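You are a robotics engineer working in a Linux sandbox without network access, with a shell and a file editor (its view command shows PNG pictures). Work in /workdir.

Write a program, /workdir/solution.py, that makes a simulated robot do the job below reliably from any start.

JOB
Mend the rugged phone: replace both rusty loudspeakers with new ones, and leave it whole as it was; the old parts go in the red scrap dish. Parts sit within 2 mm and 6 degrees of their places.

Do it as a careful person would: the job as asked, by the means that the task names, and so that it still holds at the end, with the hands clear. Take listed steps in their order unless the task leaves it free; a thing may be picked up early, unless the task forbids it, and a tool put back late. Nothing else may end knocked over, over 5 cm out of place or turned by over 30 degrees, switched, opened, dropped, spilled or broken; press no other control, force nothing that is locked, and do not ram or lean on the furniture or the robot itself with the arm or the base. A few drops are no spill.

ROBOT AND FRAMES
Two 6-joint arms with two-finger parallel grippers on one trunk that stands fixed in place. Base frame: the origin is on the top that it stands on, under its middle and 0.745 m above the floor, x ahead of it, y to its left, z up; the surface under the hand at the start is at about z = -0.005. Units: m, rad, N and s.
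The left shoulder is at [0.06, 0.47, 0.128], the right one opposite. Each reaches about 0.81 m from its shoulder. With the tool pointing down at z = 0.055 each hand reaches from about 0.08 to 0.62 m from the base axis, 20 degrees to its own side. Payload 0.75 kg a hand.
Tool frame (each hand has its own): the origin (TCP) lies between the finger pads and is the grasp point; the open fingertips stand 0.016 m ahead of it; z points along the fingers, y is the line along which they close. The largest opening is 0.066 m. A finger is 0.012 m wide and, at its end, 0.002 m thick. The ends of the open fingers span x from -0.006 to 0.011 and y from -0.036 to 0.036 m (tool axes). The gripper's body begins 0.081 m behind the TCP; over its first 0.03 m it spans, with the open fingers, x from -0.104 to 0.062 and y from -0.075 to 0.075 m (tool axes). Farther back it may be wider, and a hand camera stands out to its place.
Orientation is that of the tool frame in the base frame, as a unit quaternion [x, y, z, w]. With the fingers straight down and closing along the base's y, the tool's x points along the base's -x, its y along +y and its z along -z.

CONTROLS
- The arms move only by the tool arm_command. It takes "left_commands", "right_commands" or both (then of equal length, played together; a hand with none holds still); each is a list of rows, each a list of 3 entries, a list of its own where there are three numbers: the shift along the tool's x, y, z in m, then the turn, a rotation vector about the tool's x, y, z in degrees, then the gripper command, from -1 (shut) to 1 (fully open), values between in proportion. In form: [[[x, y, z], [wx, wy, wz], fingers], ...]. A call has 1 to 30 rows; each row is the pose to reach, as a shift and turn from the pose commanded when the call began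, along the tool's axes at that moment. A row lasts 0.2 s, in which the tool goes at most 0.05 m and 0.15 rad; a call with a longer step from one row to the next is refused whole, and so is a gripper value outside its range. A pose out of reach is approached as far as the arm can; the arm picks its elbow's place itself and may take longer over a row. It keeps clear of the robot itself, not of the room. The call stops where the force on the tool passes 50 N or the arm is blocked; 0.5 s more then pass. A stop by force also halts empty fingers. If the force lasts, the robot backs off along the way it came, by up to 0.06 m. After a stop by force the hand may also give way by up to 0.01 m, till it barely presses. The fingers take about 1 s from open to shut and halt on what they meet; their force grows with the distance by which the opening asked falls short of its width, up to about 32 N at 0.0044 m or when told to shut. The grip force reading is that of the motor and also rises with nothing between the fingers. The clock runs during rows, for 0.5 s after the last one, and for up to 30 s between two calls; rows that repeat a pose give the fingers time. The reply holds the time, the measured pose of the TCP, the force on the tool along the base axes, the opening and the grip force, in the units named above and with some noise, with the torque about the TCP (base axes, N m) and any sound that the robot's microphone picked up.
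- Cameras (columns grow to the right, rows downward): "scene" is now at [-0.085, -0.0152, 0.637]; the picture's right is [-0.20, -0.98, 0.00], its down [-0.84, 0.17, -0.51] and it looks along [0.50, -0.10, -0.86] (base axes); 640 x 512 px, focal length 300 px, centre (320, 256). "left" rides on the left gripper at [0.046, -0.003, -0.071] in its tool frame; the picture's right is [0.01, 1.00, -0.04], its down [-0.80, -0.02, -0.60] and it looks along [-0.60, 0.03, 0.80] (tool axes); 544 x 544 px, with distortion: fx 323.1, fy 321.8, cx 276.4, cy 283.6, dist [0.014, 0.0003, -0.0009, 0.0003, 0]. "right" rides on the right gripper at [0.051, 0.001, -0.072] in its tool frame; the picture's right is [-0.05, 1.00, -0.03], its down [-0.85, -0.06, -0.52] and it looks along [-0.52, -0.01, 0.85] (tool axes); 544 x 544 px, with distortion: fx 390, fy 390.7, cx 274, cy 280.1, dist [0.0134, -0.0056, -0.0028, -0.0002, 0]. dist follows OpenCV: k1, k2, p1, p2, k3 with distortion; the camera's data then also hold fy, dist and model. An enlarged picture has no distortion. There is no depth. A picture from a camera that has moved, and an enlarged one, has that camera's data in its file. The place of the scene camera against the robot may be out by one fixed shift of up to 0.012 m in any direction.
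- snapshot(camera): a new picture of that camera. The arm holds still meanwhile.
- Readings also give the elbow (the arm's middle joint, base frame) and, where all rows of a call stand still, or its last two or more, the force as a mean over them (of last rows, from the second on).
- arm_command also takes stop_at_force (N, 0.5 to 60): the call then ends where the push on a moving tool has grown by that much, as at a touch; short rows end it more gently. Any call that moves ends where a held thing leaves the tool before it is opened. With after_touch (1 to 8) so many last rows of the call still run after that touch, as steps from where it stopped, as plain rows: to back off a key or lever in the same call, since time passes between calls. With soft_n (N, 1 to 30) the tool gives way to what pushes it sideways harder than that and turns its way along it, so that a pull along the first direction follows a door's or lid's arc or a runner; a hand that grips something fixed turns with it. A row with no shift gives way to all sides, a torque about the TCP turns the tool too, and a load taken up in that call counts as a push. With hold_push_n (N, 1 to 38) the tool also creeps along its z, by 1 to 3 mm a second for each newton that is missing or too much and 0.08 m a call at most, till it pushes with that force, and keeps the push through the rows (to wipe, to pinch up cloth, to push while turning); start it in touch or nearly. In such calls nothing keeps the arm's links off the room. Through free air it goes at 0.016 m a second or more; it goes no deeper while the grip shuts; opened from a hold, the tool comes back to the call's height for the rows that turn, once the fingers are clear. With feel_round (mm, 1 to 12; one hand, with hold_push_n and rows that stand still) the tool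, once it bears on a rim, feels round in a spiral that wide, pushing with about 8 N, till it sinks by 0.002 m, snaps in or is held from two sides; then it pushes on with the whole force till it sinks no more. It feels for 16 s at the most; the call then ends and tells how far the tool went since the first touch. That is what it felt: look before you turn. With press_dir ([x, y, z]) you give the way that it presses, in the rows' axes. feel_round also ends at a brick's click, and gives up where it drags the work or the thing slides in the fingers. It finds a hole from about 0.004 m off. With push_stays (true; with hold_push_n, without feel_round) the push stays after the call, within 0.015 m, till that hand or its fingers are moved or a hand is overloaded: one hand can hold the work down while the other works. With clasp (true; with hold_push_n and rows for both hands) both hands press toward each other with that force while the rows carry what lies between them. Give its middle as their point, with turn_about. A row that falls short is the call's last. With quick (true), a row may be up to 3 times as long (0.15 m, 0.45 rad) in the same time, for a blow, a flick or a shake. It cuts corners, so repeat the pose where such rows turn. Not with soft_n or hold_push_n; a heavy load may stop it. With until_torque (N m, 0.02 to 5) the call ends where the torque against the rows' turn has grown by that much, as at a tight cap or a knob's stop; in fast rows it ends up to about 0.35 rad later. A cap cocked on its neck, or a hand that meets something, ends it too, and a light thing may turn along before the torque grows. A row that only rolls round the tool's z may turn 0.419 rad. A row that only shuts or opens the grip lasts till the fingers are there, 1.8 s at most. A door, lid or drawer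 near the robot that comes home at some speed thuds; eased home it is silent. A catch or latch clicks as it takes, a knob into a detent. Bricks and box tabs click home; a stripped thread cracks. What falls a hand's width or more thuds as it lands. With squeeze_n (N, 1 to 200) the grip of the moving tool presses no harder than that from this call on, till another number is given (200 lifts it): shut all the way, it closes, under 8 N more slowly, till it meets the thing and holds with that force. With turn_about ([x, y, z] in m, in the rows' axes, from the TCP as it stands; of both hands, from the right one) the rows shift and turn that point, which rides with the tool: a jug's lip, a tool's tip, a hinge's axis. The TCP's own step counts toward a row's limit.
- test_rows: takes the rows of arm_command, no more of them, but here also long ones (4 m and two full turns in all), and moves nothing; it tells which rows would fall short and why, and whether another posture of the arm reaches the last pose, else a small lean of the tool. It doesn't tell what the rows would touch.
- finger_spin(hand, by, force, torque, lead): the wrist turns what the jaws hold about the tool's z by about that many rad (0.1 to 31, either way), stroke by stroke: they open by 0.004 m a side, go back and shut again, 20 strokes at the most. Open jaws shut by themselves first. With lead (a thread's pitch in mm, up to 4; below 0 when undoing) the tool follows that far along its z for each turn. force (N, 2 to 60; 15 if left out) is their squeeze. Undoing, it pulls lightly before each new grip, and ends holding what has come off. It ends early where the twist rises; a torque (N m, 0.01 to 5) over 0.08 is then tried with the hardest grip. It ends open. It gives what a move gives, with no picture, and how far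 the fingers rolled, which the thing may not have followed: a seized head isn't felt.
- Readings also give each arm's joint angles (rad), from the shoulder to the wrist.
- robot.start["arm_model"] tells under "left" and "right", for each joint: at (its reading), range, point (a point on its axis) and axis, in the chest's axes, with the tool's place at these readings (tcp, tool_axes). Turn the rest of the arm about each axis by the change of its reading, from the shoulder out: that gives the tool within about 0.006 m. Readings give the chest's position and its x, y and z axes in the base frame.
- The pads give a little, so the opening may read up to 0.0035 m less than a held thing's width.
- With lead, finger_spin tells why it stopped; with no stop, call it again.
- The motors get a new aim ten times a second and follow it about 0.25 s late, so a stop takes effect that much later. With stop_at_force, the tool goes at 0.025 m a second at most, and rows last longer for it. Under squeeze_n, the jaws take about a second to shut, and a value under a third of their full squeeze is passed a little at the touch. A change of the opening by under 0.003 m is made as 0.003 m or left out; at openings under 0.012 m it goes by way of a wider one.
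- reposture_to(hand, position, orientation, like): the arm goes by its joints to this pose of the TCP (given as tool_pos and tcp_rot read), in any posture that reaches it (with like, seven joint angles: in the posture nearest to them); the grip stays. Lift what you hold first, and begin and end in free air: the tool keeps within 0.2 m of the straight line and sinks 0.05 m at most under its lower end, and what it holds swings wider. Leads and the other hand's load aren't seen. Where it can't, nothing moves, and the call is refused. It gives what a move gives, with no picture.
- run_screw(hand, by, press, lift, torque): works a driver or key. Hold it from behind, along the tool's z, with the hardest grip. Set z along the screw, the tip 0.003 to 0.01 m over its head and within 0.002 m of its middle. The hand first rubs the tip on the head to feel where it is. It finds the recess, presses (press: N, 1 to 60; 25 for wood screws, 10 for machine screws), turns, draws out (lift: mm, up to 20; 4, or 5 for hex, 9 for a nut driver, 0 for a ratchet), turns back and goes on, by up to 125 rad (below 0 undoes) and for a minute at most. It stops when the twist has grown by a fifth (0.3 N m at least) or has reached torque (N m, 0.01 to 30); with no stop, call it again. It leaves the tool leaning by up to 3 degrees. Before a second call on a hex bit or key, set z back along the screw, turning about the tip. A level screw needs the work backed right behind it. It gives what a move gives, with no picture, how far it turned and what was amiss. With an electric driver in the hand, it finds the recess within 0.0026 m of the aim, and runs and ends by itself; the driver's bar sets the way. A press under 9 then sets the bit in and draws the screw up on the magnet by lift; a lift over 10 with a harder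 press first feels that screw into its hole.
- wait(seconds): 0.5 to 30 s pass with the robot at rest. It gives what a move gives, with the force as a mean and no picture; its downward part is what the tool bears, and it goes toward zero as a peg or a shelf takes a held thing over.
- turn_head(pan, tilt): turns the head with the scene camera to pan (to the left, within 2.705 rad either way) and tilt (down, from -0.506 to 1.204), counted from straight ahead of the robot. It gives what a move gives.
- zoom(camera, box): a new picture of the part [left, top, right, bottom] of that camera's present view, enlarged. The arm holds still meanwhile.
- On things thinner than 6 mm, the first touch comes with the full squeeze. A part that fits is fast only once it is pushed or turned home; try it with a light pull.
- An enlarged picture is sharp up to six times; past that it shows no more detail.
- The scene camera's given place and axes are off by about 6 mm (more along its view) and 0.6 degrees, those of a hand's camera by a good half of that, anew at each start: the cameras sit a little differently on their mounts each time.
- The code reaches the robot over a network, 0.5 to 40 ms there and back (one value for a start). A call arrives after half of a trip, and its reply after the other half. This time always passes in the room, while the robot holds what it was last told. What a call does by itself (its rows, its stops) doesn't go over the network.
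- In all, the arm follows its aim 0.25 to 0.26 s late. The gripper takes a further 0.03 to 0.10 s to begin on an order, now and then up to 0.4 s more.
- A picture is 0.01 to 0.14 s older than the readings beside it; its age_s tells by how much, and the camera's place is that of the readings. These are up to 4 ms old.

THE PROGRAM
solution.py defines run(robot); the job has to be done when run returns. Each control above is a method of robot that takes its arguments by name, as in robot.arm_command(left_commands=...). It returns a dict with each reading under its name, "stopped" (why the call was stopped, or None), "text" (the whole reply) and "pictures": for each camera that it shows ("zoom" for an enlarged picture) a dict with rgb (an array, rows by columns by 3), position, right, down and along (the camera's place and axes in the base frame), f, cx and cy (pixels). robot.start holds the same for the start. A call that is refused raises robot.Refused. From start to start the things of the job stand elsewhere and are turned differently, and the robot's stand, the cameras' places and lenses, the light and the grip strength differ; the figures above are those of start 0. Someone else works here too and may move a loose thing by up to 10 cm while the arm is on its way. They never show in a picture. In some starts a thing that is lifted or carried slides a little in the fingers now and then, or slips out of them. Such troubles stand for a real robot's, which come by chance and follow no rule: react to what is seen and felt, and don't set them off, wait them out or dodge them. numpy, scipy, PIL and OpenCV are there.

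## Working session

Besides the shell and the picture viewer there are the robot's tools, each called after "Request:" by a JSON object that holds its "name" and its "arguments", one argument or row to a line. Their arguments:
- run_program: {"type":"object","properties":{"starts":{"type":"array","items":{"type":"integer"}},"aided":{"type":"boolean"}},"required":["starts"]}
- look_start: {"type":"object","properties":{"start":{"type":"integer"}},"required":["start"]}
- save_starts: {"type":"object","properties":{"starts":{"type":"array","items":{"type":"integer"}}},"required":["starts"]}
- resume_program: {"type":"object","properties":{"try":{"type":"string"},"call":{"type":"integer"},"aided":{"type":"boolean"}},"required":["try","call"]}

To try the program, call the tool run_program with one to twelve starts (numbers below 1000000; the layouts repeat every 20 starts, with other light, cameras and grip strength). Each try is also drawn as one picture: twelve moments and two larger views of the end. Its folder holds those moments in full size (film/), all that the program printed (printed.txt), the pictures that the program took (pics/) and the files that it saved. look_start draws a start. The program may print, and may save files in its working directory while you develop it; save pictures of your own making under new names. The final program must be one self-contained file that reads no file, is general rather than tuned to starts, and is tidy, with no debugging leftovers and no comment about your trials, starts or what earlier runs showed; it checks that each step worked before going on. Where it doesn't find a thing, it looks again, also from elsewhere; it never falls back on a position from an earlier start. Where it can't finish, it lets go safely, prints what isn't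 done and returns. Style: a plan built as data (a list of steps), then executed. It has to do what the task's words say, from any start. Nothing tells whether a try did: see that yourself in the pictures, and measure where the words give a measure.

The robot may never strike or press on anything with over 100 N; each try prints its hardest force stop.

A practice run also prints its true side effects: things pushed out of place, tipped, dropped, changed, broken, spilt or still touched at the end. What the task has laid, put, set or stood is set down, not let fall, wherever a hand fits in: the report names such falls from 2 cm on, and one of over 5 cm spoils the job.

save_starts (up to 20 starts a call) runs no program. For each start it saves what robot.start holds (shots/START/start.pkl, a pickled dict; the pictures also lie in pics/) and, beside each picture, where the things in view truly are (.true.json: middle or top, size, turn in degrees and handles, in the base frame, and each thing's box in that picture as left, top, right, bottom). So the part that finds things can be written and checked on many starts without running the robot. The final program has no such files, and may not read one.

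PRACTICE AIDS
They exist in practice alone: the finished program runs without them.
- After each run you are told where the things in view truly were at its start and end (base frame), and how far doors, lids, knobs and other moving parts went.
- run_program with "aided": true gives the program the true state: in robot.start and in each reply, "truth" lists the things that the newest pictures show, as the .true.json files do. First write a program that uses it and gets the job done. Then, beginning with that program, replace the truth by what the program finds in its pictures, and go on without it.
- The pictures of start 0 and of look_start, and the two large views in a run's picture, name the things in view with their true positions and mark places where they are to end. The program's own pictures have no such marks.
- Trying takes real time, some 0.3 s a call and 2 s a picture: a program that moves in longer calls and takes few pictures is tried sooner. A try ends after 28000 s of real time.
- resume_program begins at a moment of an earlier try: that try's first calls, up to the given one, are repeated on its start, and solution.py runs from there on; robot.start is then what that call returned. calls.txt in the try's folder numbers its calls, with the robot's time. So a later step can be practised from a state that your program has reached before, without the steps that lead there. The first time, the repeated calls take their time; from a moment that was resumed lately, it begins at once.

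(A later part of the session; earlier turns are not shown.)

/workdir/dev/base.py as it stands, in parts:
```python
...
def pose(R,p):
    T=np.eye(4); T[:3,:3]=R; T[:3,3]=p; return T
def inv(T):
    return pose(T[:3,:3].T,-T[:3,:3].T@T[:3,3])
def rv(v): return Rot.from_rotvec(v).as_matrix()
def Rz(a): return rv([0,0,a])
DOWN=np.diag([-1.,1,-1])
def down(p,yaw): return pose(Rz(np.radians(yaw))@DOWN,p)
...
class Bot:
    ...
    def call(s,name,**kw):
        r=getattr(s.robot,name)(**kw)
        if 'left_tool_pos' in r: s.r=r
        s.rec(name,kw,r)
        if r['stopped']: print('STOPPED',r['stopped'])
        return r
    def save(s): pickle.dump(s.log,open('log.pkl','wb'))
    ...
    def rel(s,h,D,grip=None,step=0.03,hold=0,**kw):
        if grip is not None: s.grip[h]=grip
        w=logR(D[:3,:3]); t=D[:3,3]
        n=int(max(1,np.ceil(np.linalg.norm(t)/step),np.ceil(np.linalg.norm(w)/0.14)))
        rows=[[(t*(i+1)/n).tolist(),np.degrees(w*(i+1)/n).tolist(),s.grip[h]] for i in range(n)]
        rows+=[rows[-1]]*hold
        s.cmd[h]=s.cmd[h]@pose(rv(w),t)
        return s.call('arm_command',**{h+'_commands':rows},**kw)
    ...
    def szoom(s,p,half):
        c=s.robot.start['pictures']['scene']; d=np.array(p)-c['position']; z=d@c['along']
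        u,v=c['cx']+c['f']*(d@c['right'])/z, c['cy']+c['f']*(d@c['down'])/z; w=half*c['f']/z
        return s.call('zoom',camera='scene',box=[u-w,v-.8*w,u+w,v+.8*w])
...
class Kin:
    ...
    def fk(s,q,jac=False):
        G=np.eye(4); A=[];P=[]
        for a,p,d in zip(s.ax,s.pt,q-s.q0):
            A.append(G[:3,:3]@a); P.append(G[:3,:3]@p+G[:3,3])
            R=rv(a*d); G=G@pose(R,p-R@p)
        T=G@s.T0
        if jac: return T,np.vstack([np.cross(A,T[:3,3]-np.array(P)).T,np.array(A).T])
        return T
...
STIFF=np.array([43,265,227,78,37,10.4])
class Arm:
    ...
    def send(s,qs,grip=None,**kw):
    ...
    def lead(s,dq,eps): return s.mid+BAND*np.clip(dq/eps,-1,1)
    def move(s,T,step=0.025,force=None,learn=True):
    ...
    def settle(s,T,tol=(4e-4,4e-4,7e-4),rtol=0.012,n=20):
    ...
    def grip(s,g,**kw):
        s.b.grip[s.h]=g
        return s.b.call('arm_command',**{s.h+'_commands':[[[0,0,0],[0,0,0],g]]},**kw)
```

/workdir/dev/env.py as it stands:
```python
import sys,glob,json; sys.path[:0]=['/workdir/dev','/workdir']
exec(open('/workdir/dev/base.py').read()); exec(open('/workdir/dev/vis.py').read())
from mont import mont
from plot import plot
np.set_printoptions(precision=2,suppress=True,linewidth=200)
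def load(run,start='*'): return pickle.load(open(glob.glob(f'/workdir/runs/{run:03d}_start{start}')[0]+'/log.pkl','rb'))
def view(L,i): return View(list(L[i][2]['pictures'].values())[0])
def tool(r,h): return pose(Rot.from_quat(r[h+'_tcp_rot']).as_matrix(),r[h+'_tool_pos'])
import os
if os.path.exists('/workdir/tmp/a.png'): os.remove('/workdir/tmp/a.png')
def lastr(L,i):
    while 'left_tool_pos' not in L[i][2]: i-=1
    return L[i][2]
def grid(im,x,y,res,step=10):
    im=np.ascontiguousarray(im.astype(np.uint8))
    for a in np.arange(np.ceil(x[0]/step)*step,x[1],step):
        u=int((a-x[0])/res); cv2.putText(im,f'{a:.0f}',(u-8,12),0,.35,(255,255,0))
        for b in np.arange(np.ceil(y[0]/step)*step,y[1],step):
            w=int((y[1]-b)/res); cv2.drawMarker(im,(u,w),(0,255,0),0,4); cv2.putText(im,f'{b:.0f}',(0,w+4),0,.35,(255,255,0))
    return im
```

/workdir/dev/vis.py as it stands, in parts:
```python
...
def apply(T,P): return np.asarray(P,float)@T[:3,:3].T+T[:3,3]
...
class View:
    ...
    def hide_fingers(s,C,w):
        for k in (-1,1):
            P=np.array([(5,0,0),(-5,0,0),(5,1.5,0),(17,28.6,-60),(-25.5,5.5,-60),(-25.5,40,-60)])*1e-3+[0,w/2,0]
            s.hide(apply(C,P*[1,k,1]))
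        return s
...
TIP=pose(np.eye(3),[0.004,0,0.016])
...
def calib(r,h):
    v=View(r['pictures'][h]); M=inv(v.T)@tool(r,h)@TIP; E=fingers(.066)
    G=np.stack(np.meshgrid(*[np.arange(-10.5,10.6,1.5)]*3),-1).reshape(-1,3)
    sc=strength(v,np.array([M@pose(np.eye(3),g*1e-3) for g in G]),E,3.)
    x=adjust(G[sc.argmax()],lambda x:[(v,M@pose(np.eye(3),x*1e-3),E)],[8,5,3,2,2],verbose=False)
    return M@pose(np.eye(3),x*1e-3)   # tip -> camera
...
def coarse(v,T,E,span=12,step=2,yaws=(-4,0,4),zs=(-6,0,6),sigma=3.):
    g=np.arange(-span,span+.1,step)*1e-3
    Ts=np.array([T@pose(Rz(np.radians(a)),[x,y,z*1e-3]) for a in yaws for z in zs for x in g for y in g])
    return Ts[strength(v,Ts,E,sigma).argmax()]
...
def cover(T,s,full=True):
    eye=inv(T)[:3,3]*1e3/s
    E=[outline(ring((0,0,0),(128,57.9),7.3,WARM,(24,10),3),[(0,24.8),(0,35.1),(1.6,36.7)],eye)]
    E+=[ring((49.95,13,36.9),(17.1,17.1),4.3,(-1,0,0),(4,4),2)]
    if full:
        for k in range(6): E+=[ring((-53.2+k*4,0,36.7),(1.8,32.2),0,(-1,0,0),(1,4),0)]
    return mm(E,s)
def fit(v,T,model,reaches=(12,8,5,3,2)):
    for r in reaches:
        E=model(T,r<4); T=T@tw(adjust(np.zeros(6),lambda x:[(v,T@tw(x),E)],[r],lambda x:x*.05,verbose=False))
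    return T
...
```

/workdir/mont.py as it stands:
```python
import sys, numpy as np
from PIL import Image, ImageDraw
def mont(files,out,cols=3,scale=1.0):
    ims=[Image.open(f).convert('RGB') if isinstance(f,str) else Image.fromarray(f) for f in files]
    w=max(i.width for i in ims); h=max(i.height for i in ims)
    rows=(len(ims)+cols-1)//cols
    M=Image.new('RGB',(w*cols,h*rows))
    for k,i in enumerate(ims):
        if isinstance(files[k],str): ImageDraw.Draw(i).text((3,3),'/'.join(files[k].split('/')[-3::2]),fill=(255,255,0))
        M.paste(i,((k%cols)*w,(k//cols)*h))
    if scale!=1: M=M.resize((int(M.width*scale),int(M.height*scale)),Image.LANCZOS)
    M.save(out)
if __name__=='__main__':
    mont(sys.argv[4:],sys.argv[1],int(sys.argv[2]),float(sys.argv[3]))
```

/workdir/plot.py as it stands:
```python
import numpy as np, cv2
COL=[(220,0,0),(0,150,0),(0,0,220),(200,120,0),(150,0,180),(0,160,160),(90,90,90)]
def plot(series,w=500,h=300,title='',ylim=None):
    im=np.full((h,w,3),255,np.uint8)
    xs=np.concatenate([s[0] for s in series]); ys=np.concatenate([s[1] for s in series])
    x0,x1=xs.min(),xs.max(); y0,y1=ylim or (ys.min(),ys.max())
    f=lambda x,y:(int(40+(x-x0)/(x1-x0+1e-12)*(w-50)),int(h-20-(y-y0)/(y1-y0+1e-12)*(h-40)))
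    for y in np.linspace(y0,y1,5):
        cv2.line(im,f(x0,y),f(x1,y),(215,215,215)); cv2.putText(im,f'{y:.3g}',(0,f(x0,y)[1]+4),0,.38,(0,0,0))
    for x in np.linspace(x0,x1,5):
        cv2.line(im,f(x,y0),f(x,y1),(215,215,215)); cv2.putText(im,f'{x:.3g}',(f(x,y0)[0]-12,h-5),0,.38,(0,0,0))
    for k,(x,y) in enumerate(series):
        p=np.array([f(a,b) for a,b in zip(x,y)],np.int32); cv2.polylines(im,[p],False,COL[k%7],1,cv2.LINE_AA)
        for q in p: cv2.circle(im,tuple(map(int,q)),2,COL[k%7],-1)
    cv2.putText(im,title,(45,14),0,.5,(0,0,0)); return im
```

Request:
{"name": "run_program", "arguments": {
  "starts": [5,6,40],
  "aided": true
}}

```text
start 5: the program ran to its end; ended at 149 s after 177 calls; force stops 0; side effects: mend cover is still touched; picture: runs/019_start5/film.png
truly, at the start (base frame, m): clamped rugged phone middle [0.344, 0.058, 0.018], turned -109.0 degrees; new loudspeaker middle [0.275, -0.153, 0.012], turned -111.0 degrees; new loudspeaker middle [0.207, -0.133, 0.012], turned -102.0 degrees; phone back cover middle [0.344, 0.058, 0.033], turned -109.0 degrees; red scrap dish top [0.181, -0.2, 0.005], turned -100.0 degrees; rugged phone leaflet middle [0.479, -0.221, 0.122], turned -105.0 degrees; phone job board middle [0.284, -0.015, 0.002], turned -106.0 degrees; red scrap dish middle [0.181, -0.2, 0.01], turned -100.0 degrees
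truly, at the end (base frame, m): clamped rugged phone middle [0.344, 0.058, 0.018], turned -109.0 degrees; new loudspeaker middle [0.275, -0.153, 0.012], turned -111.0 degrees; new loudspeaker middle [0.207, -0.133, 0.012], turned -102.0 degrees; phone back cover middle [0.347, 0.054, 0.046], turned -109.0 degrees; red scrap dish top [0.181, -0.2, 0.005], turned -100.0 degrees; phone job board middle [0.284, -0.015, 0.002], turned -106.0 degrees; red scrap dish middle [0.181, -0.2, 0.01], turned -100.0 degrees; rugged phone leaflet middle [0.479, -0.221, 0.122], turned -105.0 degrees
(0, 31, 20) tip [-0.1 -0.6 31.7 -0.3  0.3 -0.3] w 0.0581 pop at grip False
STOPPED stopped in row 2 (left hand): the held thing left the tool; the commanded pose is now the measured one
   pop False f 10 [0.6, -1.6, -6.3, -5.5, -5.3, -8.6, -9.0, -7.6, -11.3, 0.1]
(0, 31, 20) tip [ 0.3 -0.5 31.4 -0.2 -0.2  0.1] w 0.0581 pop at grip False
   pop False f 10 [5.1, -2.2, -2.0, -2.9, -7.1, -7.0, -8.2, -10.5, -11.0, -8.4]
(0, 27.5, 20) tip [-0.3 -0.8 28.3 -0.   0.4 -0.1] w 0.0581 pop at grip False
   pop False f 10 [2.8, 1.4, -2.3, -5.6, -6.8, -8.7, -9.8, -10.1, -12.9, -13.7]
(0, 33.5, 30) tip [ 0.2 -0.6 33.3 -0.1  0.2 -0.2] w 0.0578 pop at grip False
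   pop False f 10 [-0.1, 0.0, 0.1, -0.5, 0.2, -6.0, -7.1, -9.4, -8.8, -11.4]
(0, 31, 10) tip [ 0.2 -0.3 31.5  0.  -0.2 -0.1] w 0.0584 pop at grip False
   pop False f 10 [2.0, 2.8, -5.1, -1.6, -3.3, -7.6, -4.3, -5.8, -7.1, -7.4]
(-35, 31, 20) tip [-35.2  -0.3  31.2  -0.    0.   -0.2] w 0.0581 pop at grip False
   pop True f 10 [0.0, 0.1, -2.8, -6.1, -5.4, -8.9, -6.1, -9.6, -8.2, -3.5]

start 6: the program ran to its end; ended at 157 s after 179 calls; force stops 0; side effects: the hand isn't clear of mend base; picture: runs/019_start6/film.png
truly, at the start (base frame, m): clamped rugged phone middle [0.266, 0.159, 0.019], turned -86.0 degrees; new loudspeaker middle [0.291, -0.11, 0.014], turned -86.0 degrees; new loudspeaker middle [0.215, -0.127, 0.014], turned 172.0 degrees; phone back cover middle [0.266, 0.159, 0.034], turned -86.0 degrees; red scrap dish top [0.289, -0.197, 0.007], turned 104.0 degrees; rugged phone leaflet middle [0.514, 0.113, 0.127], turned -82.0 degrees; red scrap dish middle [0.289, -0.197, 0.011], turned 104.0 degrees; phone job board middle [0.239, 0.019, 0.004], turned -81.0 degrees
truly, at the end (base frame, m): clamped rugged phone middle [0.267, 0.157, 0.019], turned -87.0 degrees; new loudspeaker middle [0.291, -0.11, 0.014], turned -86.0 degrees; new loudspeaker middle [0.215, -0.127, 0.014], turned 172.0 degrees; phone back cover middle [0.267, 0.157, 0.034], turned -87.0 degrees; red scrap dish top [0.289, -0.197, 0.007], turned 104.0 degrees; phone job board middle [0.239, 0.019, 0.004], turned -81.0 degrees; red scrap dish middle [0.289, -0.197, 0.011], turned 104.0 degrees; rugged phone leaflet middle [0.514, 0.113, 0.127], turned -82.0 degrees; lead box middle [0.196, -0.688, 0.007], turned 10.0 degrees
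(0, 31, 20) tip [-0.   1.  29.5 -0.   0.1  0. ] w 0.0552 pop at grip False
   pop False f 10 [-0.2, -0.4, -3.0, -6.4, -7.1, -7.8, -8.8, -9.9, -10.5, -10.4]
(0, 31, 20) tip [ 0.   0.5 30.3 -0.2  0.1  0.2] w 0.0552 pop at grip False
   pop False f 10 [1.8, -0.3, -1.5, -3.5, -8.1, -6.2, -9.3, -8.8, -11.5, -12.3]
(0, 27.5, 20) tip [ 0.6  0.8 27.1  0.1  0.1  0.1] w 0.0552 pop at grip False
   pop False f 10 [-1.1, -2.1, -2.9, -6.4, -7.9, -10.6, -9.9, -11.3, -11.0, -10.8]
(0, 33.5, 30) tip [ 0.3  0.5 32.   0.1 -0.   0.1] w 0.0549 pop at grip False
   pop False f 10 [-0.4, -0.1, -1.5, -3.9, -6.6, -6.5, -7.0, -8.9, -8.4, -10.0]
(0, 31, 10) tip [ 0.2  1.3 29.6  0.3 -0.1  0. ] w 0.0555 pop at grip False
   pop False f 10 [0.1, 0.1, -3.1, -1.0, -3.9, -3.0, -5.8, -5.5, -8.0, -9.1]
(-35, 31, 20) tip [-34.1   0.8  30.1   0.1   0.2   0.1] w 0.0552 pop at grip False
   pop False f 10 [0.4, -2.0, -3.7, -4.8, -6.2, -5.2, -9.8, -8.2, -8.7, -9.4]
(35, 31, 20) tip [34.   1.  30.1  0.5 -0.  -0.5] w 0.0552 pop at grip False
   pop False f 10 [0.4, 0.0, -1.0, -1.4, -1.4, -1.0, -3.4, -6.6, -6.5, -6.1]

start 40: the program ran to its end; ended at 162 s after 187 calls; force stops 0; side effects: the hand isn't clear of mend cover; picture: runs/019_start40/film.png
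truly, at the start (base frame, m): clamped rugged phone middle [0.229, 0.09, 0.017], turned -114.0 degrees; new loudspeaker middle [0.225, -0.119, 0.011], turned -96.0 degrees; new loudspeaker middle [0.142, -0.109, 0.011], turned -79.0 degrees; phone back cover middle [0.229, 0.09, 0.032], turned -114.0 degrees; red scrap dish top [0.138, -0.189, 0.004], turned -99.0 degrees; rugged phone leaflet middle [0.449, 0.006, 0.125], turned -88.0 degrees; phone job board middle [0.198, 0.017, 0.001], turned -91.0 degrees; red scrap dish middle [0.138, -0.189, 0.008], turned -99.0 degrees
truly, at the end (base frame, m): clamped rugged phone middle [0.229, 0.092, 0.017], turned -114.0 degrees; new loudspeaker middle [0.225, -0.119, 0.012], turned -96.0 degrees; new loudspeaker middle [0.142, -0.109, 0.011], turned -79.0 degrees; phone back cover middle [0.229, 0.092, 0.032], turned -114.0 degrees; red scrap dish top [0.138, -0.189, 0.004], turned -99.0 degrees; phone job board middle [0.198, 0.017, 0.001], turned -91.0 degrees; rugged phone leaflet middle [0.449, 0.006, 0.125], turned -88.0 degrees; red scrap dish middle [0.138, -0.189, 0.008], turned -99.0 degrees; lead box middle [0.068, -0.657, 0.034], turned -38.0 degrees
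(0, 31, 20) tip [ 0.  -0.5 31.1  0.1  0.1 -0. ] w 0.0574 pop at grip False
   pop False f 10 [-0.2, -0.9, -2.9, -2.5, -2.7, -6.4, -8.0, -9.1, -10.8, -12.8]
(0, 31, 20) tip [ 0.  -0.3 30.9  0.   0.  -0. ] w 0.0574 pop at grip False
   pop False f 10 [2.1, -0.5, -0.6, -3.2, -6.3, -7.3, -11.3, -11.8, -13.8, -13.2]
(0, 27.5, 20) tip [-0.4  0.1 27.9  0.1 -0.  -0.1] w 0.0574 pop at grip False
   pop False f 10 [0.2, -1.2, -0.9, -5.4, -7.6, -9.6, -10.1, -10.2, -11.1, -13.7]
(0, 33.5, 30) tip [-0.1 -0.5 33.   0.   0.1  0. ] w 0.0574 pop at grip False
   pop False f 10 [-0.1, -0.4, -0.1, 0.1, -1.1, -3.1, -4.8, -2.8, -5.2, -6.8]
(0, 31, 10) tip [-0.4 -0.5 31.   0.   0.  -0.1] w 0.0578 pop at grip False
   pop False f 10 [-0.5, -1.8, -1.1, -1.2, -1.1, -1.5, -5.2, -3.0, -2.7, -6.3]
(-35, 31, 20) tip [-35.   -0.3  31.    0.1   0.   -0.1] w 0.0574 pop at grip False
   pop False f 10 [1.0, -0.1, -0.2, -1.5, 0.5, -2.1, -2.7, -7.0, -5.6, -7.5]
(35, 31, 20) tip [34.7 -0.5 30.8  0.2  0.1 -0.1] w 0.0574 pop at grip False
   pop False f 10 [-0.3, 0.0, -0.3, 0.0, -0.1, -4.2, -4.0, -4.8, -6.5, -6.8]
```

```bash
cd /workdir && cat > tmp/t.py <<'EOF'
exec(open('dev/env.py').read())
for run,st in ((18,7),(18,20),(18,2),(18,3),(18,4),(18,6),(18,40)):
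    L=load(run,st); k=[i for i,l in enumerate(L) if 'squeeze_n' in l[1]][0]
    p0=np.array(lastr(L,k-1)['left_tool_pos']); print('start',st)
    for i in range(k,k+9):
        r=L[i][2]; print('  ',(np.array(r['left_tool_pos'])-p0)*1e3,'cmd',(L[i][3]['left'][:3,3]-p0)*1e3,r['left_ft_force'],r['left_moment'],r['left_finger_force'],'POP' if 'pop' in r['text'] else '')
        if 'pop' in r['text']: break
EOF
python3 tmp/t.py; grep -n "F \[" runs/014_start0/printed.txt | cut -c1-170 | tail -25
```

```text
start 7
   [-0.2 -0.9  0.4] cmd [ 0.79 -3.28 -0.33] [-3.5, 3.5, -0.4] [0.04, 0.07, 0.03] 17.9 
   [-0.2 -0.9  0.4] cmd [ 0.79 -3.28 -0.33] [-3.1, 4.1, -0.6] [0.07, 0.03, 0.01] 17.9 
   [-0.2 -0.9  0.4] cmd [ 0.97 -3.77  2.58] [-4.0, 4.8, -1.7] [-0.08, -0.08, -0.07] 17.8 
   [ 0.  -1.4  1.3] cmd [ 1.04 -4.24  5.49] [0.9, -1.6, 1.6] [0.14, 0.0, 0.1] 17.3 POP
start 20
   [ 0.5 -0.1  0.1] cmd [-1.26 -2.99 -0.78] [-1.2, 5.4, 0.0] [0.03, 0.06, -0.07] 18.2 
   [ 0.5 -0.1  0.1] cmd [-1.26 -2.99 -0.78] [-1.2, 3.9, 0.1] [0.11, 0.1, -0.1] 18.3 
   [ 0.5 -0.1  0.1] cmd [-1.   -3.26  1.51] [-1.5, 4.3, -1.4] [-0.1, 0.03, -0.06] 18.3 
   [ 0.5 -0.6  1.7] cmd [-0.73 -3.51  3.8 ] [-1.1, 1.6, -0.8] [0.09, 0.06, -0.03] 18.4 POP
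start 2
   [-0.1 -0.3 -0.1] cmd [-3.68 -1.24  4.13] [3.1, -2.7, 0.0] [-0.03, 0.11, -0.1] 21.8 
   [-0.1 -0.3 -0.1] cmd [-3.68 -1.24  4.13] [2.7, -3.1, -0.8] [0.04, 0.05, -0.1] 22.2 
   [-0.1 -0.3 -0.1] cmd [-2.73 -2.05  5.19] [1.8, 0.2, 0.2] [-0.15, 0.03, -0.08] 22.0 
   [-0.1 -0.3 -0.1] cmd [-1.89 -2.75  6.15] [2.2, -2.8, -0.3] [0.08, -0.03, -0.03] 21.5 
   [-0.1 -0.3 -0.1] cmd [-0.95 -3.55  7.22] [0.9, -1.6, 1.2] [0.02, 0.19, -0.1] 21.4 
   [ 0.  -0.6  0.1] cmd [-0.01 -4.24  8.18] [1.0, -1.0, -0.6] [0.11, 0.03, -0.06] 21.9 POP
start 3
   [-0.2  0.7 -1.2] cmd [-3.76 -2.02  5.97] [2.6, -4.0, 0.4] [0.02, -0.12, -0.03] 19.8 
   [-0.2  0.7 -1.2] cmd [-3.76 -2.02  5.97] [3.2, -2.8, -0.2] [0.0, -0.12, -0.04] 19.4 
   [-0.2  0.7 -1.2] cmd [-2.76 -2.62  6.77] [2.7, -4.0, 0.4] [-0.01, -0.01, -0.05] 19.7 
   [-0.2  0.7 -1.2] cmd [-1.73 -3.32  7.48] [1.5, -1.3, -1.5] [-0.06, -0.06, -0.06] 19.7 
   [-0.2  0.7 -1.2] cmd [-0.83 -3.96  8.3 ] [0.4, -1.1, 0.0] [0.04, -0.03, -0.01] 19.2 
   [-0.2  0.7 -1.2] cmd [ 0.2  -4.66  9.02] [-0.2, 1.3, -1.2] [0.02, 0.1, -0.02] 19.3 
   [-0.2  0.8 -1.2] cmd [ 0.48 -5.12 10.05] [-1.3, 0.5, -2.0] [-0.09, 0.03, -0.05] 19.3 
   [0.3 0.4 0.1] cmd [ 0.72 -5.5  10.98] [0.2, 0.9, -0.7] [-0.07, -0.02, -0.05] 19.7 POP
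start 4
   [-0.7  0.3 -1. ] cmd [-3.54  0.2   5.14] [2.4, -5.0, -0.2] [-0.04, 0.15, 0.12] 17.4 
   [-0.7  0.4 -1. ] cmd [-3.54  0.2   5.14] [3.4, -5.1, 0.1] [-0.02, 0.12, 0.09] 18.0 
   [-0.7  0.4 -1. ] cmd [-2.93 -0.51  5.85] [1.5, -1.2, -0.6] [-0.09, -0.01, 0.11] 17.8 
   [-0.7  0.4 -1. ] cmd [-2.29 -1.12  6.46] [0.8, -1.7, -0.3] [-0.11, 0.03, 0.14] 17.4 
   [-0.7  0.4 -1. ] cmd [-1.68 -1.83  7.18] [1.4, -0.6, -1.6] [-0.05, -0.03, 0.16] 17.9 
   [-0.7  0.4 -1. ] cmd [-0.98 -2.56  7.9 ] [0.5, 0.3, -2.1] [-0.12, -0.07, 0.14] 16.9 
   [-0.6 -0.4  0.7] cmd [-0.71 -2.96  8.9 ] [2.3, -3.5, 0.1] [0.08, 0.11, -0.06] 17.7 POP
start 6
   [-0.6 -0.5  0.1] cmd [-3.03 -1.04  3.76] [3.1, -4.4, 0.0] [0.05, 0.29, 0.09] 16.9 
   [-0.6 -0.5  0.1] cmd [-3.03 -1.04  3.76] [3.9, -5.2, 0.7] [0.04, 0.38, 0.1] 17.2 
   [-0.6 -0.5  0.1] cmd [-2.21 -2.04  4.82] [1.3, -2.1, 0.8] [-0.07, 0.29, 0.08] 17.7 
   [-0.6 -0.5  0.1] cmd [-1.48 -3.04  5.88] [2.0, -2.1, -0.3] [0.1, 0.27, -0.02] 17.1 
   [-0.6 -0.5  0.1] cmd [-0.65 -4.03  6.85] [1.0, -1.3, -1.0] [-0.03, 0.22, -0.07] 17.2 
   [-0.7 -0.2  0.2] cmd [ 0.18 -5.02  7.92] [-0.5, 1.3, -7.3] [-0.24, -0.06, 0.01] 17.0 
   [-0.7 -0.2  0.2] cmd [ 0.42 -5.5   8.75] [-1.2, 0.7, -6.4] [-0.07, -0.01, 0.04] 17.0 
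   [-1.   0.3  0.5] cmd [ 0.76 -5.88  9.69] [-0.9, 2.0, -7.6] [-0.12, -0.11, 0.0] 17.0 
   [-1.1  0.6  0.7] cmd [ 1.   -6.36 10.52] [-1.1, 1.7, -8.2] [-0.1, -0.08, -0.01] 16.7 
start 40
   [-0.3  0.   0.4] cmd [-2.33 -3.08 -0.68] [-1.2, 3.6, 1.9] [0.07, 0.15, 0.08] 19.3 
   [-0.3  0.   0.4] cmd [-2.33 -3.08 -0.68] [-1.1, 3.5, 2.7] [0.09, 0.19, 0.1] 19.0 
   [-0.3  0.   0.4] cmd [-1.75 -3.17  1.71] [-2.3, 4.4, 1.3] [-0.02, 0.05, 0.13] 18.8 
   [-0.4 -0.1  0.4] cmd [-1.17 -3.25  4.1 ] [-0.3, 0.8, -0.1] [0.13, 0.08, -0.02] 18.8 
   [-0.4 -0.1  0.3] cmd [-0.69 -3.29  6.49] [-1.4, 1.1, -2.2] [-0.08, -0.07, 0.03] 19.0 
   [-0.4 -0.1  0.3] cmd [-0.13 -3.35  8.88] [-0.9, -0.9, -6.0] [-0.14, 0.01, 0.0] 19.1 
   [-0.4  0.3  0.3] cmd [ 0.03 -3.76  9.78] [-2.1, 3.5, -11.5] [-0.22, -0.12, -0.05] 18.6 
   [-0.4  0.3  0.3] cmd [ 0.29 -4.21 10.77] [-1.0, 1.4, -11.9] [-0.09, 0.1, -0.06] 18.7 
   [-0.4  0.3  0.3] cmd [ 0.49 -4.52 11.66] [-1.4, 3.0, -12.4] [-0.14, 0.0, -0.03] 19.4 
```

```bash
cd /workdir
cat > dev/e7.py <<'EOF'
def run(robot):
    np.set_printoptions(precision=1,suppress=True,linewidth=250)
    b=Bot(robot); h='left'
    def step(tag,t=(0,0,0),w=(0,0,0),**kw):
        r=b.rel(h,pose(rv(np.radians(w)),np.array(t)*1e-3),grip=-1,**kw); print(tag,np.array(r['left_tool_pos'])*1e3,r['left_ft_force'],r['left_moment'],'pop' in r['text'])
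        return 'pop' in r['text']
    try:
        for tag,t,w,kw in [('wait',(0,0,0),(0,0,0),dict(squeeze_n=200,hold=28)),
            ('tw+',(0,0,0),(0,0,2),{}),('tw-',(0,0,0),(0,0,-4),{}),('tw0',(0,0,0),(0,0,2),{}),
            ('x+',(5,0,0),(0,0,0),{}),('x-',(-10,0,0),(0,0,0),{}),('x0',(5,0,0),(0,0,0),{}),
            ('y+',(0,5,0),(0,0,0),{}),('y-',(0,-10,0),(0,0,0),{}),('y0',(0,5,0),(0,0,0),{}),
            ('ro+',(0,0,0),(2,0,0),{}),('ro-',(0,0,0),(-4,0,0),{}),('ro0',(0,0,0),(2,0,0),{}),
            ('pi+',(0,0,0),(0,3,0),{}),('pi-',(0,0,0),(0,-6,0),{}),('pi0',(0,0,0),(0,3,0),{})]+[('up',(0,0,-4),(0,0,0),dict(hold=3))]*7+[('dn',(0,0,4),(0,0,0),dict(hold=3))]*14:
            if step(tag,t,w,**kw): break
    finally: b.save()
EOF
cat dev/base.py dev/vis.py dev/e7.py > solution.py; python3 - <<'EOF'
exec(open('dev/env.py').read())
L=load(18,40); print([i for i,l in enumerate(L) if 'squeeze_n' in l[1]])
EOF
```

```text
[23]
```

Request:
{"name": "resume_program", "arguments": {
  "try": "018_start40",
  "call": 31,
  "aided": true
}}

```text
start 40: the program ran to its end; ended at 75 s after 37 calls; force stops 0; side effects: mend cover is still touched; picture: runs/020_start40/film.png
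truly, at the start (base frame, m): clamped rugged phone middle [0.229, 0.09, 0.017], turned -114.0 degrees; new loudspeaker middle [0.225, -0.119, 0.011], turned -96.0 degrees; new loudspeaker middle [0.142, -0.109, 0.011], turned -79.0 degrees; phone back cover middle [0.229, 0.09, 0.032], turned -114.0 degrees; red scrap dish top [0.138, -0.189, 0.004], turned -99.0 degrees; rugged phone leaflet middle [0.449, 0.006, 0.125], turned -88.0 degrees; phone job board middle [0.198, 0.017, 0.001], turned -91.0 degrees; red scrap dish middle [0.138, -0.189, 0.008], turned -99.0 degrees
truly, at the end (base frame, m): clamped rugged phone middle [0.232, 0.088, 0.017], turned -115.0 degrees; new loudspeaker middle [0.225, -0.119, 0.011], turned -96.0 degrees; new loudspeaker middle [0.142, -0.109, 0.011], turned -79.0 degrees; phone back cover middle [0.232, 0.088, 0.032], turned -115.0 degrees; red scrap dish top [0.138, -0.19, 0.004], turned -99.0 degrees; phone job board middle [0.199, 0.016, 0.001], turned -91.0 degrees; rugged phone leaflet middle [0.449, 0.006, 0.125], turned -88.0 degrees; red scrap dish middle [0.138, -0.19, 0.008], turned -99.0 degrees; lead box middle [0.068, -0.657, 0.034], turned -38.0 degrees
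wait [233.1  93.   48.6] [0.2, 1.7, -8.3] [-0.1, 0.12, 0.01] False
tw+ [233.1  93.   48.6] [-1.1, 0.7, -7.2] [0.02, 0.01, 0.68] False
tw- [233.1  93.1  48.7] [0.1, 1.8, -7.8] [-0.08, 0.15, -0.67] False
tw0 [233.1  93.1  48.7] [1.0, 0.2, -7.4] [0.14, -0.14, 0.0] False
x+ [233.2  93.1  48.7] [2.3, -5.3, -6.3] [0.13, -0.22, 0.12] False
x- [233.   93.2  48.9] [-2.8, 8.6, -12.0] [-0.11, -0.04, -0.11] False
x0 [233.   93.1  48.9] [-0.8, -0.1, -11.3] [0.14, 0.04, -0.01] False
y+ [233.1  92.9  48.9] [-4.3, 7.5, -10.0] [-0.04, -0.06, 0.08] False
y- [233.   93.3  48.7] [4.1, -6.3, -4.3] [0.28, 0.22, -0.16] False
y0 [233.   93.2  48.7] [0.2, 1.1, -5.4] [0.08, 0.15, -0.06] False
ro+ [230.8  94.3  50.1] [-4.1, 5.7, -12.7] [-0.06, -0.13, 0.01] False
ro- [233.9  92.9  49.2] [1.4, -3.6, -3.0] [0.3, 0.6, -0.04] False
ro0 [231.6  94.   49.3] [-1.7, 4.0, -13.0] [-0.06, -0.05, 0.06] False
pi+ [231.5  94.5  50. ] [-3.1, 6.5, -11.5] [-0.2, 0.02, -0.04] False
pi- [231.6  92.2  49.1] [1.4, -2.7, -3.4] [0.29, 0.05, -0.1] False
pi0 [233.2  95.   50.6] [-3.0, 6.4, -11.9] [-0.21, 0.03, -0.1] False
up [232.9  96.1  51.1] [-2.6, 5.6, -13.0] [-0.14, 0.05, -0.03] False
up [232.4  97.4  51.8] [-1.5, 4.5, -14.1] [-0.08, 0.01, -0.02] False
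up [232.5  96.9  54.4] [-1.1, 4.1, -15.0] [-0.07, 0.05, -0.02] False
up [232.7  96.6  56.8] [-1.4, 3.3, -15.6] [-0.1, -0.03, -0.06] False
up [232.6  96.9  58.5] [-0.5, 1.1, -16.6] [-0.13, 0.04, -0.05] False
up [232.4  97.4  59.8] [0.5, 0.0, -17.0] [-0.1, 0.01, -0.08] False
up [232.3  97.3  61.7] [1.9, -1.3, -17.4] [-0.11, 0.01, -0.07] False
dn [232.8  95.9  61.6] [0.2, -2.8, -16.3] [0.0, 0.05, -0.04] False
dn [233.6  94.2  61.5] [2.0, -3.6, -13.8] [0.0, 0.11, -0.05] False
dn [234.8  92.2  61.4] [1.6, -3.2, -12.8] [0.04, 0.08, -0.01] False
dn [234.9  91.9  59.8] [2.2, -3.6, -11.6] [0.06, 0.07, -0.06] False
dn [235.1  91.2  58.8] [1.3, -1.8, -11.1] [0.06, 0.08, -0.07] False
dn [235.   91.6  56.3] [0.4, -1.6, -10.1] [0.05, 0.03, -0.06] False
dn [235.4  90.8  54.6] [1.3, 0.3, -9.7] [0.1, 0.09, -0.1] False
dn [235.3  91.5  50.7] [1.1, 1.0, -8.9] [0.0, 0.18, -0.1] False
dn [235.4  91.6  50.5] [1.0, 0.4, 0.8] [0.41, 0.54, -0.1] False
dn [235.8  91.3  49.2] [0.4, 2.2, 4.3] [0.4, 0.58, -0.04] False
dn [235.9  91.2  48.9] [-1.0, 4.7, 10.9] [0.47, 0.4, -0.05] False
dn [236.   91.2  48.8] [-1.9, 6.8, 15.9] [0.5, 0.39, -0.01] False
dn [236.   91.1  48.8] [-4.6, 11.3, 21.0] [0.53, 0.33, 0.01] False
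dn [235.7  90.4  46.7] [-4.2, 11.5, 22.5] [0.52, 0.34, -0.08] False
```

```bash
cd /workdir
python3 - <<'EOF'
exec(open('dev/env.py').read())
from PIL import Image
f=sorted(glob.glob('runs/018_start20/film/*')); print(f)
ims=[np.array(Image.open(f[k]).convert('RGB')) for k in (0,-1)]
print(ims[0].shape)
ims+=[np.array(Image.open(f'shots/{k}/pics/000_scene.png').convert('RGB')) for k in (1,4)]
ims=[cv2.resize((255*(im[:300,100:500]/255.)**.55).astype(np.uint8),None,fx=1.6,fy=1.6,interpolation=cv2.INTER_CUBIC) for im in ims]
mont(ims,'tmp/a.png',2,1)
st=pickle.load(open('shots/0/start.pkl','rb')); print(st['arm_model']['left']['range'])
EOF
```

```text
['runs/018_start20/film/00_0s.png', 'runs/018_start20/film/01_7s.png', 'runs/018_start20/film/02_7s.png', 'runs/018_start20/film/03_13s.png', 'runs/018_start20/film/04_13s.png', 'runs/018_start20/film/05_19s.png', 'runs/018_start20/film/06_19s.png', 'runs/018_start20/film/07_24s.png', 'runs/018_start20/film/08_24s.png', 'runs/018_start20/film/09_31s.png', 'runs/018_start20/film/10_31s.png', 'runs/018_start20/film/11_31s.png']
(400, 640, 3)
[[-3.05433, 3.05433], [-1.81514, 1.22173], [0.0, 0.0], [0.03491, 3.10669], [-3.05433, 3.05433], [-1.8326, 2.19911], [-3.05433, 3.05433]]
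```

View /workdir/tmp/a.png

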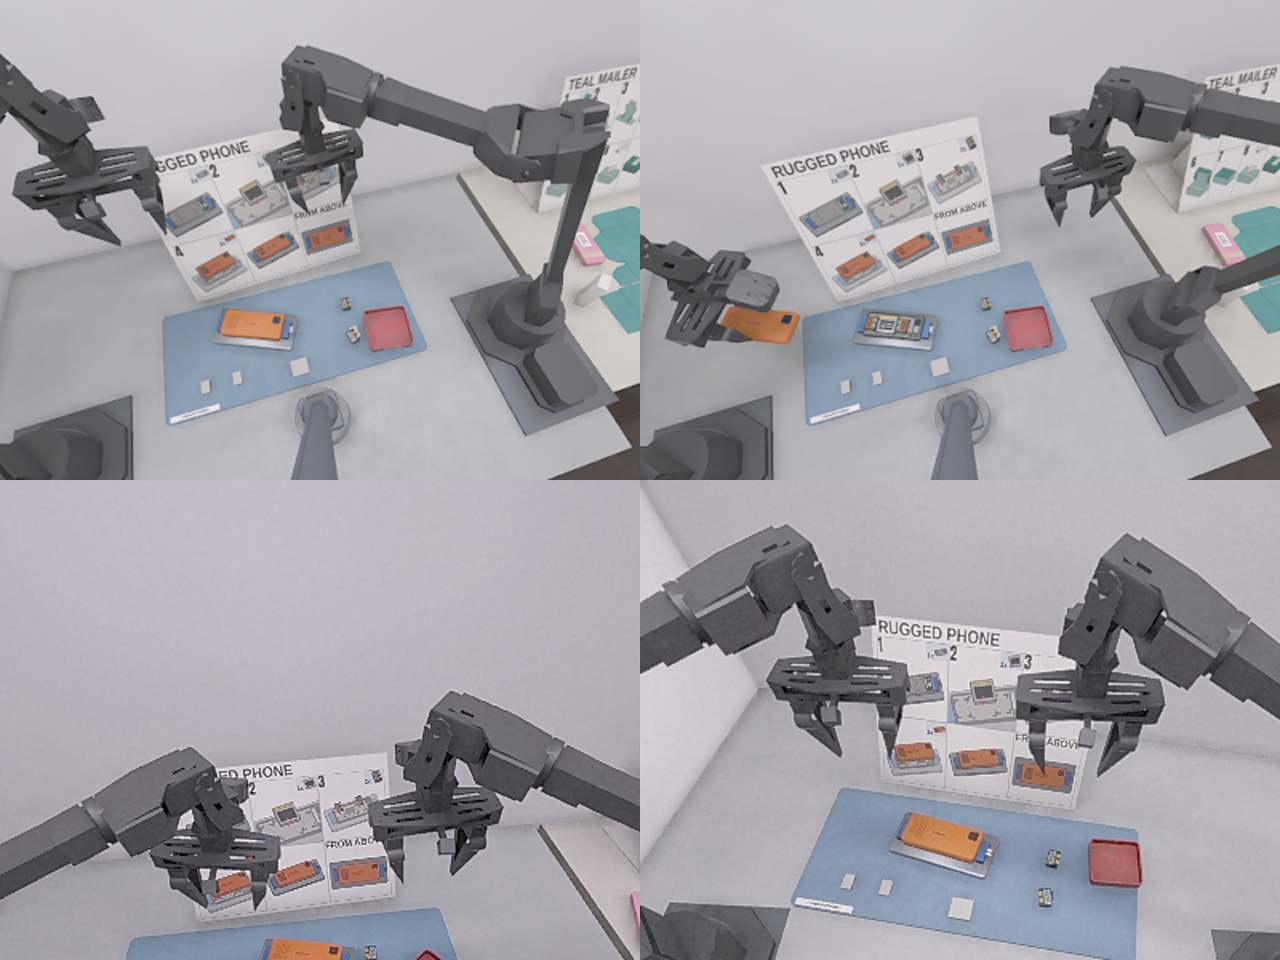

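```bash
cd /workdir && cat > dev/e10.py <<'EOF'
def lean(p,yaw=0,tilt=0,roll=0):
    return pose(Rz(np.radians(yaw))@rv([0,-np.radians(tilt),0])@DOWN@Rz(np.radians(roll)),p)
def run(robot):
    np.set_printoptions(precision=1,suppress=True,linewidth=250)
    b=Bot(robot); L=Arm(b,'left'); R=Arm(b,'right')
    try:
        b.call('turn_head',pan=0,tilt=1.1); 
        for a,y in ((L,.3),(R,-.3)): a.C=calib(robot.start,a.h); a.move(down([0.22,y,0.18],-45*np.sign(y)))
        tr=b.call('snapshot',camera='scene')['truth']
        c=[t for t in tr if t['name']=='clamped rugged phone'][0]; s=c['size'][0]/.176
        L.W=R.W=pose(Rz(np.radians(c['yaw'])),c['centre'][:2]+c['foot_top_z'][:1]); p=apply(L.W,[0,0,.03])
        at=lambda a,p,*o:a.W@lean(np.array(p)*1e-3*s,*o)@inv(TIP)
        def look(a):
            h=a.h; v=View(b.call('snapshot',camera=h)['pictures'][h]).hide_fingers(a.C,b.r[h+'_width']); H=a.T()@TIP@inv(a.C)
            T=inv(H)@a.W; T=fit(v,coarse(v,T,cover(T,s,0),span=16),lambda T,f:cover(T,s,f)); print(h,apply(inv(T),a.C[:3,3])*1e3/s,a.q())
            a.W=H@T
        o=(180,30,-45)
        R.move(at(R,(73,0,70),*o)); look(R); R.move(at(R,(73,0,32),*o)); R.settle(at(R,(73,0,32),*o)); look(R); R.grip(-1)
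        R.move(at(R,(71,0,25),*o)); R.settle(at(R,(71,0,25),*o))
        for f in (5,15,25):
            R.move(at(R,(71,0,21),*o),force=np.array([0,0,-f])); print('press',R.T()[:3,3]*1e3,b.r['right_ft_force'])
        b.szoom(p,.12)
        a=L; o=(0,30); x=15
        a.move(at(a,(x-20,0,65),*o)); look(a); a.move(at(a,(x,0,44),*o)); a.settle(at(a,(x,0,44),*o)); look(a); a.move(at(a,(x,0,30),*o),step=.004); a.settle(at(a,(x,0,30),*o)); look(a)
        r=a.grip(-1,squeeze_n=200); T=a.T(); out=[]; pop='pop' in r['text']; b.szoom(p+[0,0,.05],.2)
        print('w',r['left_width'],'pop at grip',pop)
        q=a.q(); J=a.K.fk(q,True)[1]; dq=np.linalg.solve(J,[0,0,1,0,0,0]); q0=a.qc.copy(); q1=q+a.lead(dq,.2)
        for f in [-.5]+list(range(0,30,2)):
            if pop or a.T()[2,3]>T[2,3]+.005: break
            r=a.send([q1+(q1-q0)*min(f,0)+J[:3].T@[0,0,max(f,0)]/STIFF]*2); pop='pop' in r['text']; out.append(r['left_ft_force'][2])
        print('pop',pop,'f',f,out,(a.T()-T)[:3,3]*1e3,b.r['right_ft_force']); b.szoom(p,.12)
    finally: b.save()
EOF
cat dev/base.py dev/vis.py dev/e10.py > solution.py; python3 lint.py solution.py | head -5
```

```text
(no output)
```

Request:
{"name": "run_program", "arguments": {
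  "starts": [0,6,40],
  "aided": true
}}

```text
start 0: the program ran to its end; ended at 58 s after 70 calls; force stops 0; side effects: mend base is still touched; mend cover is still touched; picture: runs/021_start0/film.png
truly, at the start (base frame, m): clamped rugged phone middle [0.229, 0.09, 0.017], turned -114.0 degrees; new loudspeaker middle [0.225, -0.119, 0.011], turned -96.0 degrees; new loudspeaker middle [0.142, -0.109, 0.011], turned -79.0 degrees; phone back cover middle [0.229, 0.09, 0.032], turned -114.0 degrees; red scrap dish top [0.138, -0.189, 0.004], turned -99.0 degrees; rugged phone leaflet middle [0.449, 0.006, 0.125], turned -88.0 degrees; phone job board middle [0.198, 0.017, 0.001], turned -91.0 degrees; red scrap dish middle [0.138, -0.189, 0.008], turned -99.0 degrees
truly, at the end (base frame, m): clamped rugged phone middle [0.229, 0.089, 0.017], turned -114.0 degrees; new loudspeaker middle [0.225, -0.119, 0.011], turned -96.0 degrees; new loudspeaker middle [0.142, -0.109, 0.011], turned -79.0 degrees; phone back cover middle [0.229, 0.089, 0.032], turned -114.0 degrees; red scrap dish top [0.138, -0.19, 0.004], turned -99.0 degrees; phone job board middle [0.198, 0.016, 0.001], turned -91.0 degrees; red scrap dish middle [0.138, -0.19, 0.008], turned -99.0 degrees; rugged phone leaflet middle [0.449, 0.006, 0.125], turned -88.0 degrees
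right [79.8 11.7 67.5] [ 1.3  0.3  1.8 -0.2  0.6 -0.5]
right [68.9 -1.  33.5] [ 1.4  0.4  1.8 -0.3  0.4 -0.4]
press [185.9  29.   45.5] [-2.2, -2.5, 17.3]
press [185.2  29.3  45.2] [-0.1, 3.1, 20.9]
press [185.   29.   45.1] [2.1, 11.7, 26.2]
left [-2.8 -0.2 65.7] [ 0.9  0.1  2.   0.6  0.8 -1.5]
left [14.9 -0.5 43. ] [ 0.9  0.2  2.   0.7  0.8 -1.5]
left [14.4 -0.9 29.6] [ 0.9  0.2  2.   0.7  0.8 -1.5]
w 0.0571 pop at grip True
pop True f -0.5 [] [0. 0. 0.] [0.5, 8.0, 32.7]

start 6: the program ran to its end; ended at 53 s after 60 calls; force stops 0; side effects: mend base is still touched; mend cover is still touched; picture: runs/021_start6/film.png
truly, at the start (base frame, m): clamped rugged phone middle [0.266, 0.159, 0.019], turned -86.0 degrees; new loudspeaker middle [0.291, -0.11, 0.014], turned -86.0 degrees; new loudspeaker middle [0.215, -0.127, 0.014], turned 172.0 degrees; phone back cover middle [0.266, 0.159, 0.034], turned -86.0 degrees; red scrap dish top [0.289, -0.197, 0.007], turned 104.0 degrees; rugged phone leaflet middle [0.514, 0.113, 0.127], turned -82.0 degrees; red scrap dish middle [0.289, -0.197, 0.011], turned 104.0 degrees; phone job board middle [0.239, 0.019, 0.004], turned -81.0 degrees
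truly, at the end (base frame, m): clamped rugged phone middle [0.266, 0.159, 0.019], turned -87.0 degrees; new loudspeaker middle [0.29, -0.11, 0.014], turned -86.0 degrees; new loudspeaker middle [0.214, -0.127, 0.014], turned 172.0 degrees; phone back cover middle [0.266, 0.158, 0.036], turned -87.0 degrees; red scrap dish top [0.289, -0.197, 0.007], turned 104.0 degrees; phone job board middle [0.239, 0.019, 0.004], turned -81.0 degrees; rugged phone leaflet middle [0.514, 0.113, 0.127], turned -82.0 degrees; red scrap dish middle [0.289, -0.197, 0.011], turned 104.0 degrees
right [75.6 -1.8 61.7] [ 1.1  0.6  1.3  0.3  0.8 -1.5]
right [71.2 -2.  32.3] [ 1.1  0.6  1.4  0.4  0.7 -1.5]
press [270.   84.9  49.1] [-1.7, -5.2, 12.6]
press [269.9  85.   49. ] [0.3, -0.2, 19.1]
press [269.8  85.   48.9] [4.8, 9.4, 27.1]
left [-6.   3.9 67. ] [ 0.8 -0.1  2.3  0.6  0.6 -1.1]
left [13.5  1.4 42.9] [ 0.9  0.   2.2  0.6  0.5 -1.2]
left [15.4  0.7 30.3] [ 0.9  0.1  2.3  0.6  0.5 -1.3]
w 0.0549 pop at grip False
pop True f 6 [-2.1, -7.3, -8.6, -2.0] [ 0.4 -0.6  2. ] [5.0, 7.9, 30.3]

start 40: the program ran to its end; ended at 55 s after 63 calls; force stops 0; side effects: mend base is still touched; mend cover is still touched; picture: runs/021_start40/film.png
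truly, at the start (base frame, m): clamped rugged phone middle [0.229, 0.09, 0.017], turned -114.0 degrees; new loudspeaker middle [0.225, -0.119, 0.011], turned -96.0 degrees; new loudspeaker middle [0.142, -0.109, 0.011], turned -79.0 degrees; phone back cover middle [0.229, 0.09, 0.032], turned -114.0 degrees; red scrap dish top [0.138, -0.189, 0.004], turned -99.0 degrees; rugged phone leaflet middle [0.449, 0.006, 0.125], turned -88.0 degrees; phone job board middle [0.198, 0.017, 0.001], turned -91.0 degrees; red scrap dish middle [0.138, -0.189, 0.008], turned -99.0 degrees
truly, at the end (base frame, m): clamped rugged phone middle [0.229, 0.089, 0.017], turned -114.0 degrees; new loudspeaker middle [0.225, -0.119, 0.011], turned -96.0 degrees; new loudspeaker middle [0.142, -0.109, 0.011], turned -79.0 degrees; phone back cover middle [0.231, 0.085, 0.039], turned -114.0 degrees; red scrap dish top [0.138, -0.19, 0.004], turned -99.0 degrees; phone job board middle [0.198, 0.016, 0.001], turned -91.0 degrees; red scrap dish middle [0.138, -0.19, 0.008], turned -99.0 degrees; rugged phone leaflet middle [0.449, 0.006, 0.125], turned -88.0 degrees
right [78.1 14.7 63.7] [ 1.3  0.3  1.8 -0.2  0.6 -0.5]
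right [70.3  0.5 33. ] [ 1.4  0.4  1.8 -0.3  0.4 -0.3]
press [185.5  28.7  45.4] [-0.2, -0.9, 17.8]
press [185.5  28.9  45.3] [0.0, -0.1, 18.8]
press [184.7  28.9  45.1] [2.4, 10.8, 26.9]
left [-1.7 -0.7 64.1] [ 0.9  0.1  2.   0.6  0.8 -1.5]
left [14.7 -1.4 43.7] [ 1.   0.2  2.   0.6  0.8 -1.5]
left [14.3 -0.6 29.5] [ 1.   0.2  2.   0.7  0.8 -1.5]
w 0.0574 pop at grip False
pop True f 10 [-4.5, -4.8, -3.5, -6.4, -7.1, -2.9] [ 1.9 -3.9  7.1] [2.1, 7.9, 33.5]
```

```bash
cd /workdir
python3 - <<'EOF'
exec(open('dev/env.py').read())
L=load(21,40); idx=[i for i,l in enumerate(L) if l[2]['pictures']]; print(idx,[L[i][0] for i in idx])
ims=[(255*(view(L,i).rgb/255.)**.7).astype(np.uint8) for i in [idx[k] for k in (2,-7,-6,-3,-2,-1)]]
mont(ims,'tmp/a.png',3,.7)
EOF
```

```text
[0, 4, 6, 17, 43, 45, 51, 54, 56, 63] ['start', 'snapshot', 'snapshot', 'snapshot', 'zoom', 'snapshot', 'snapshot', 'snapshot', 'zoom', 'zoom']
```

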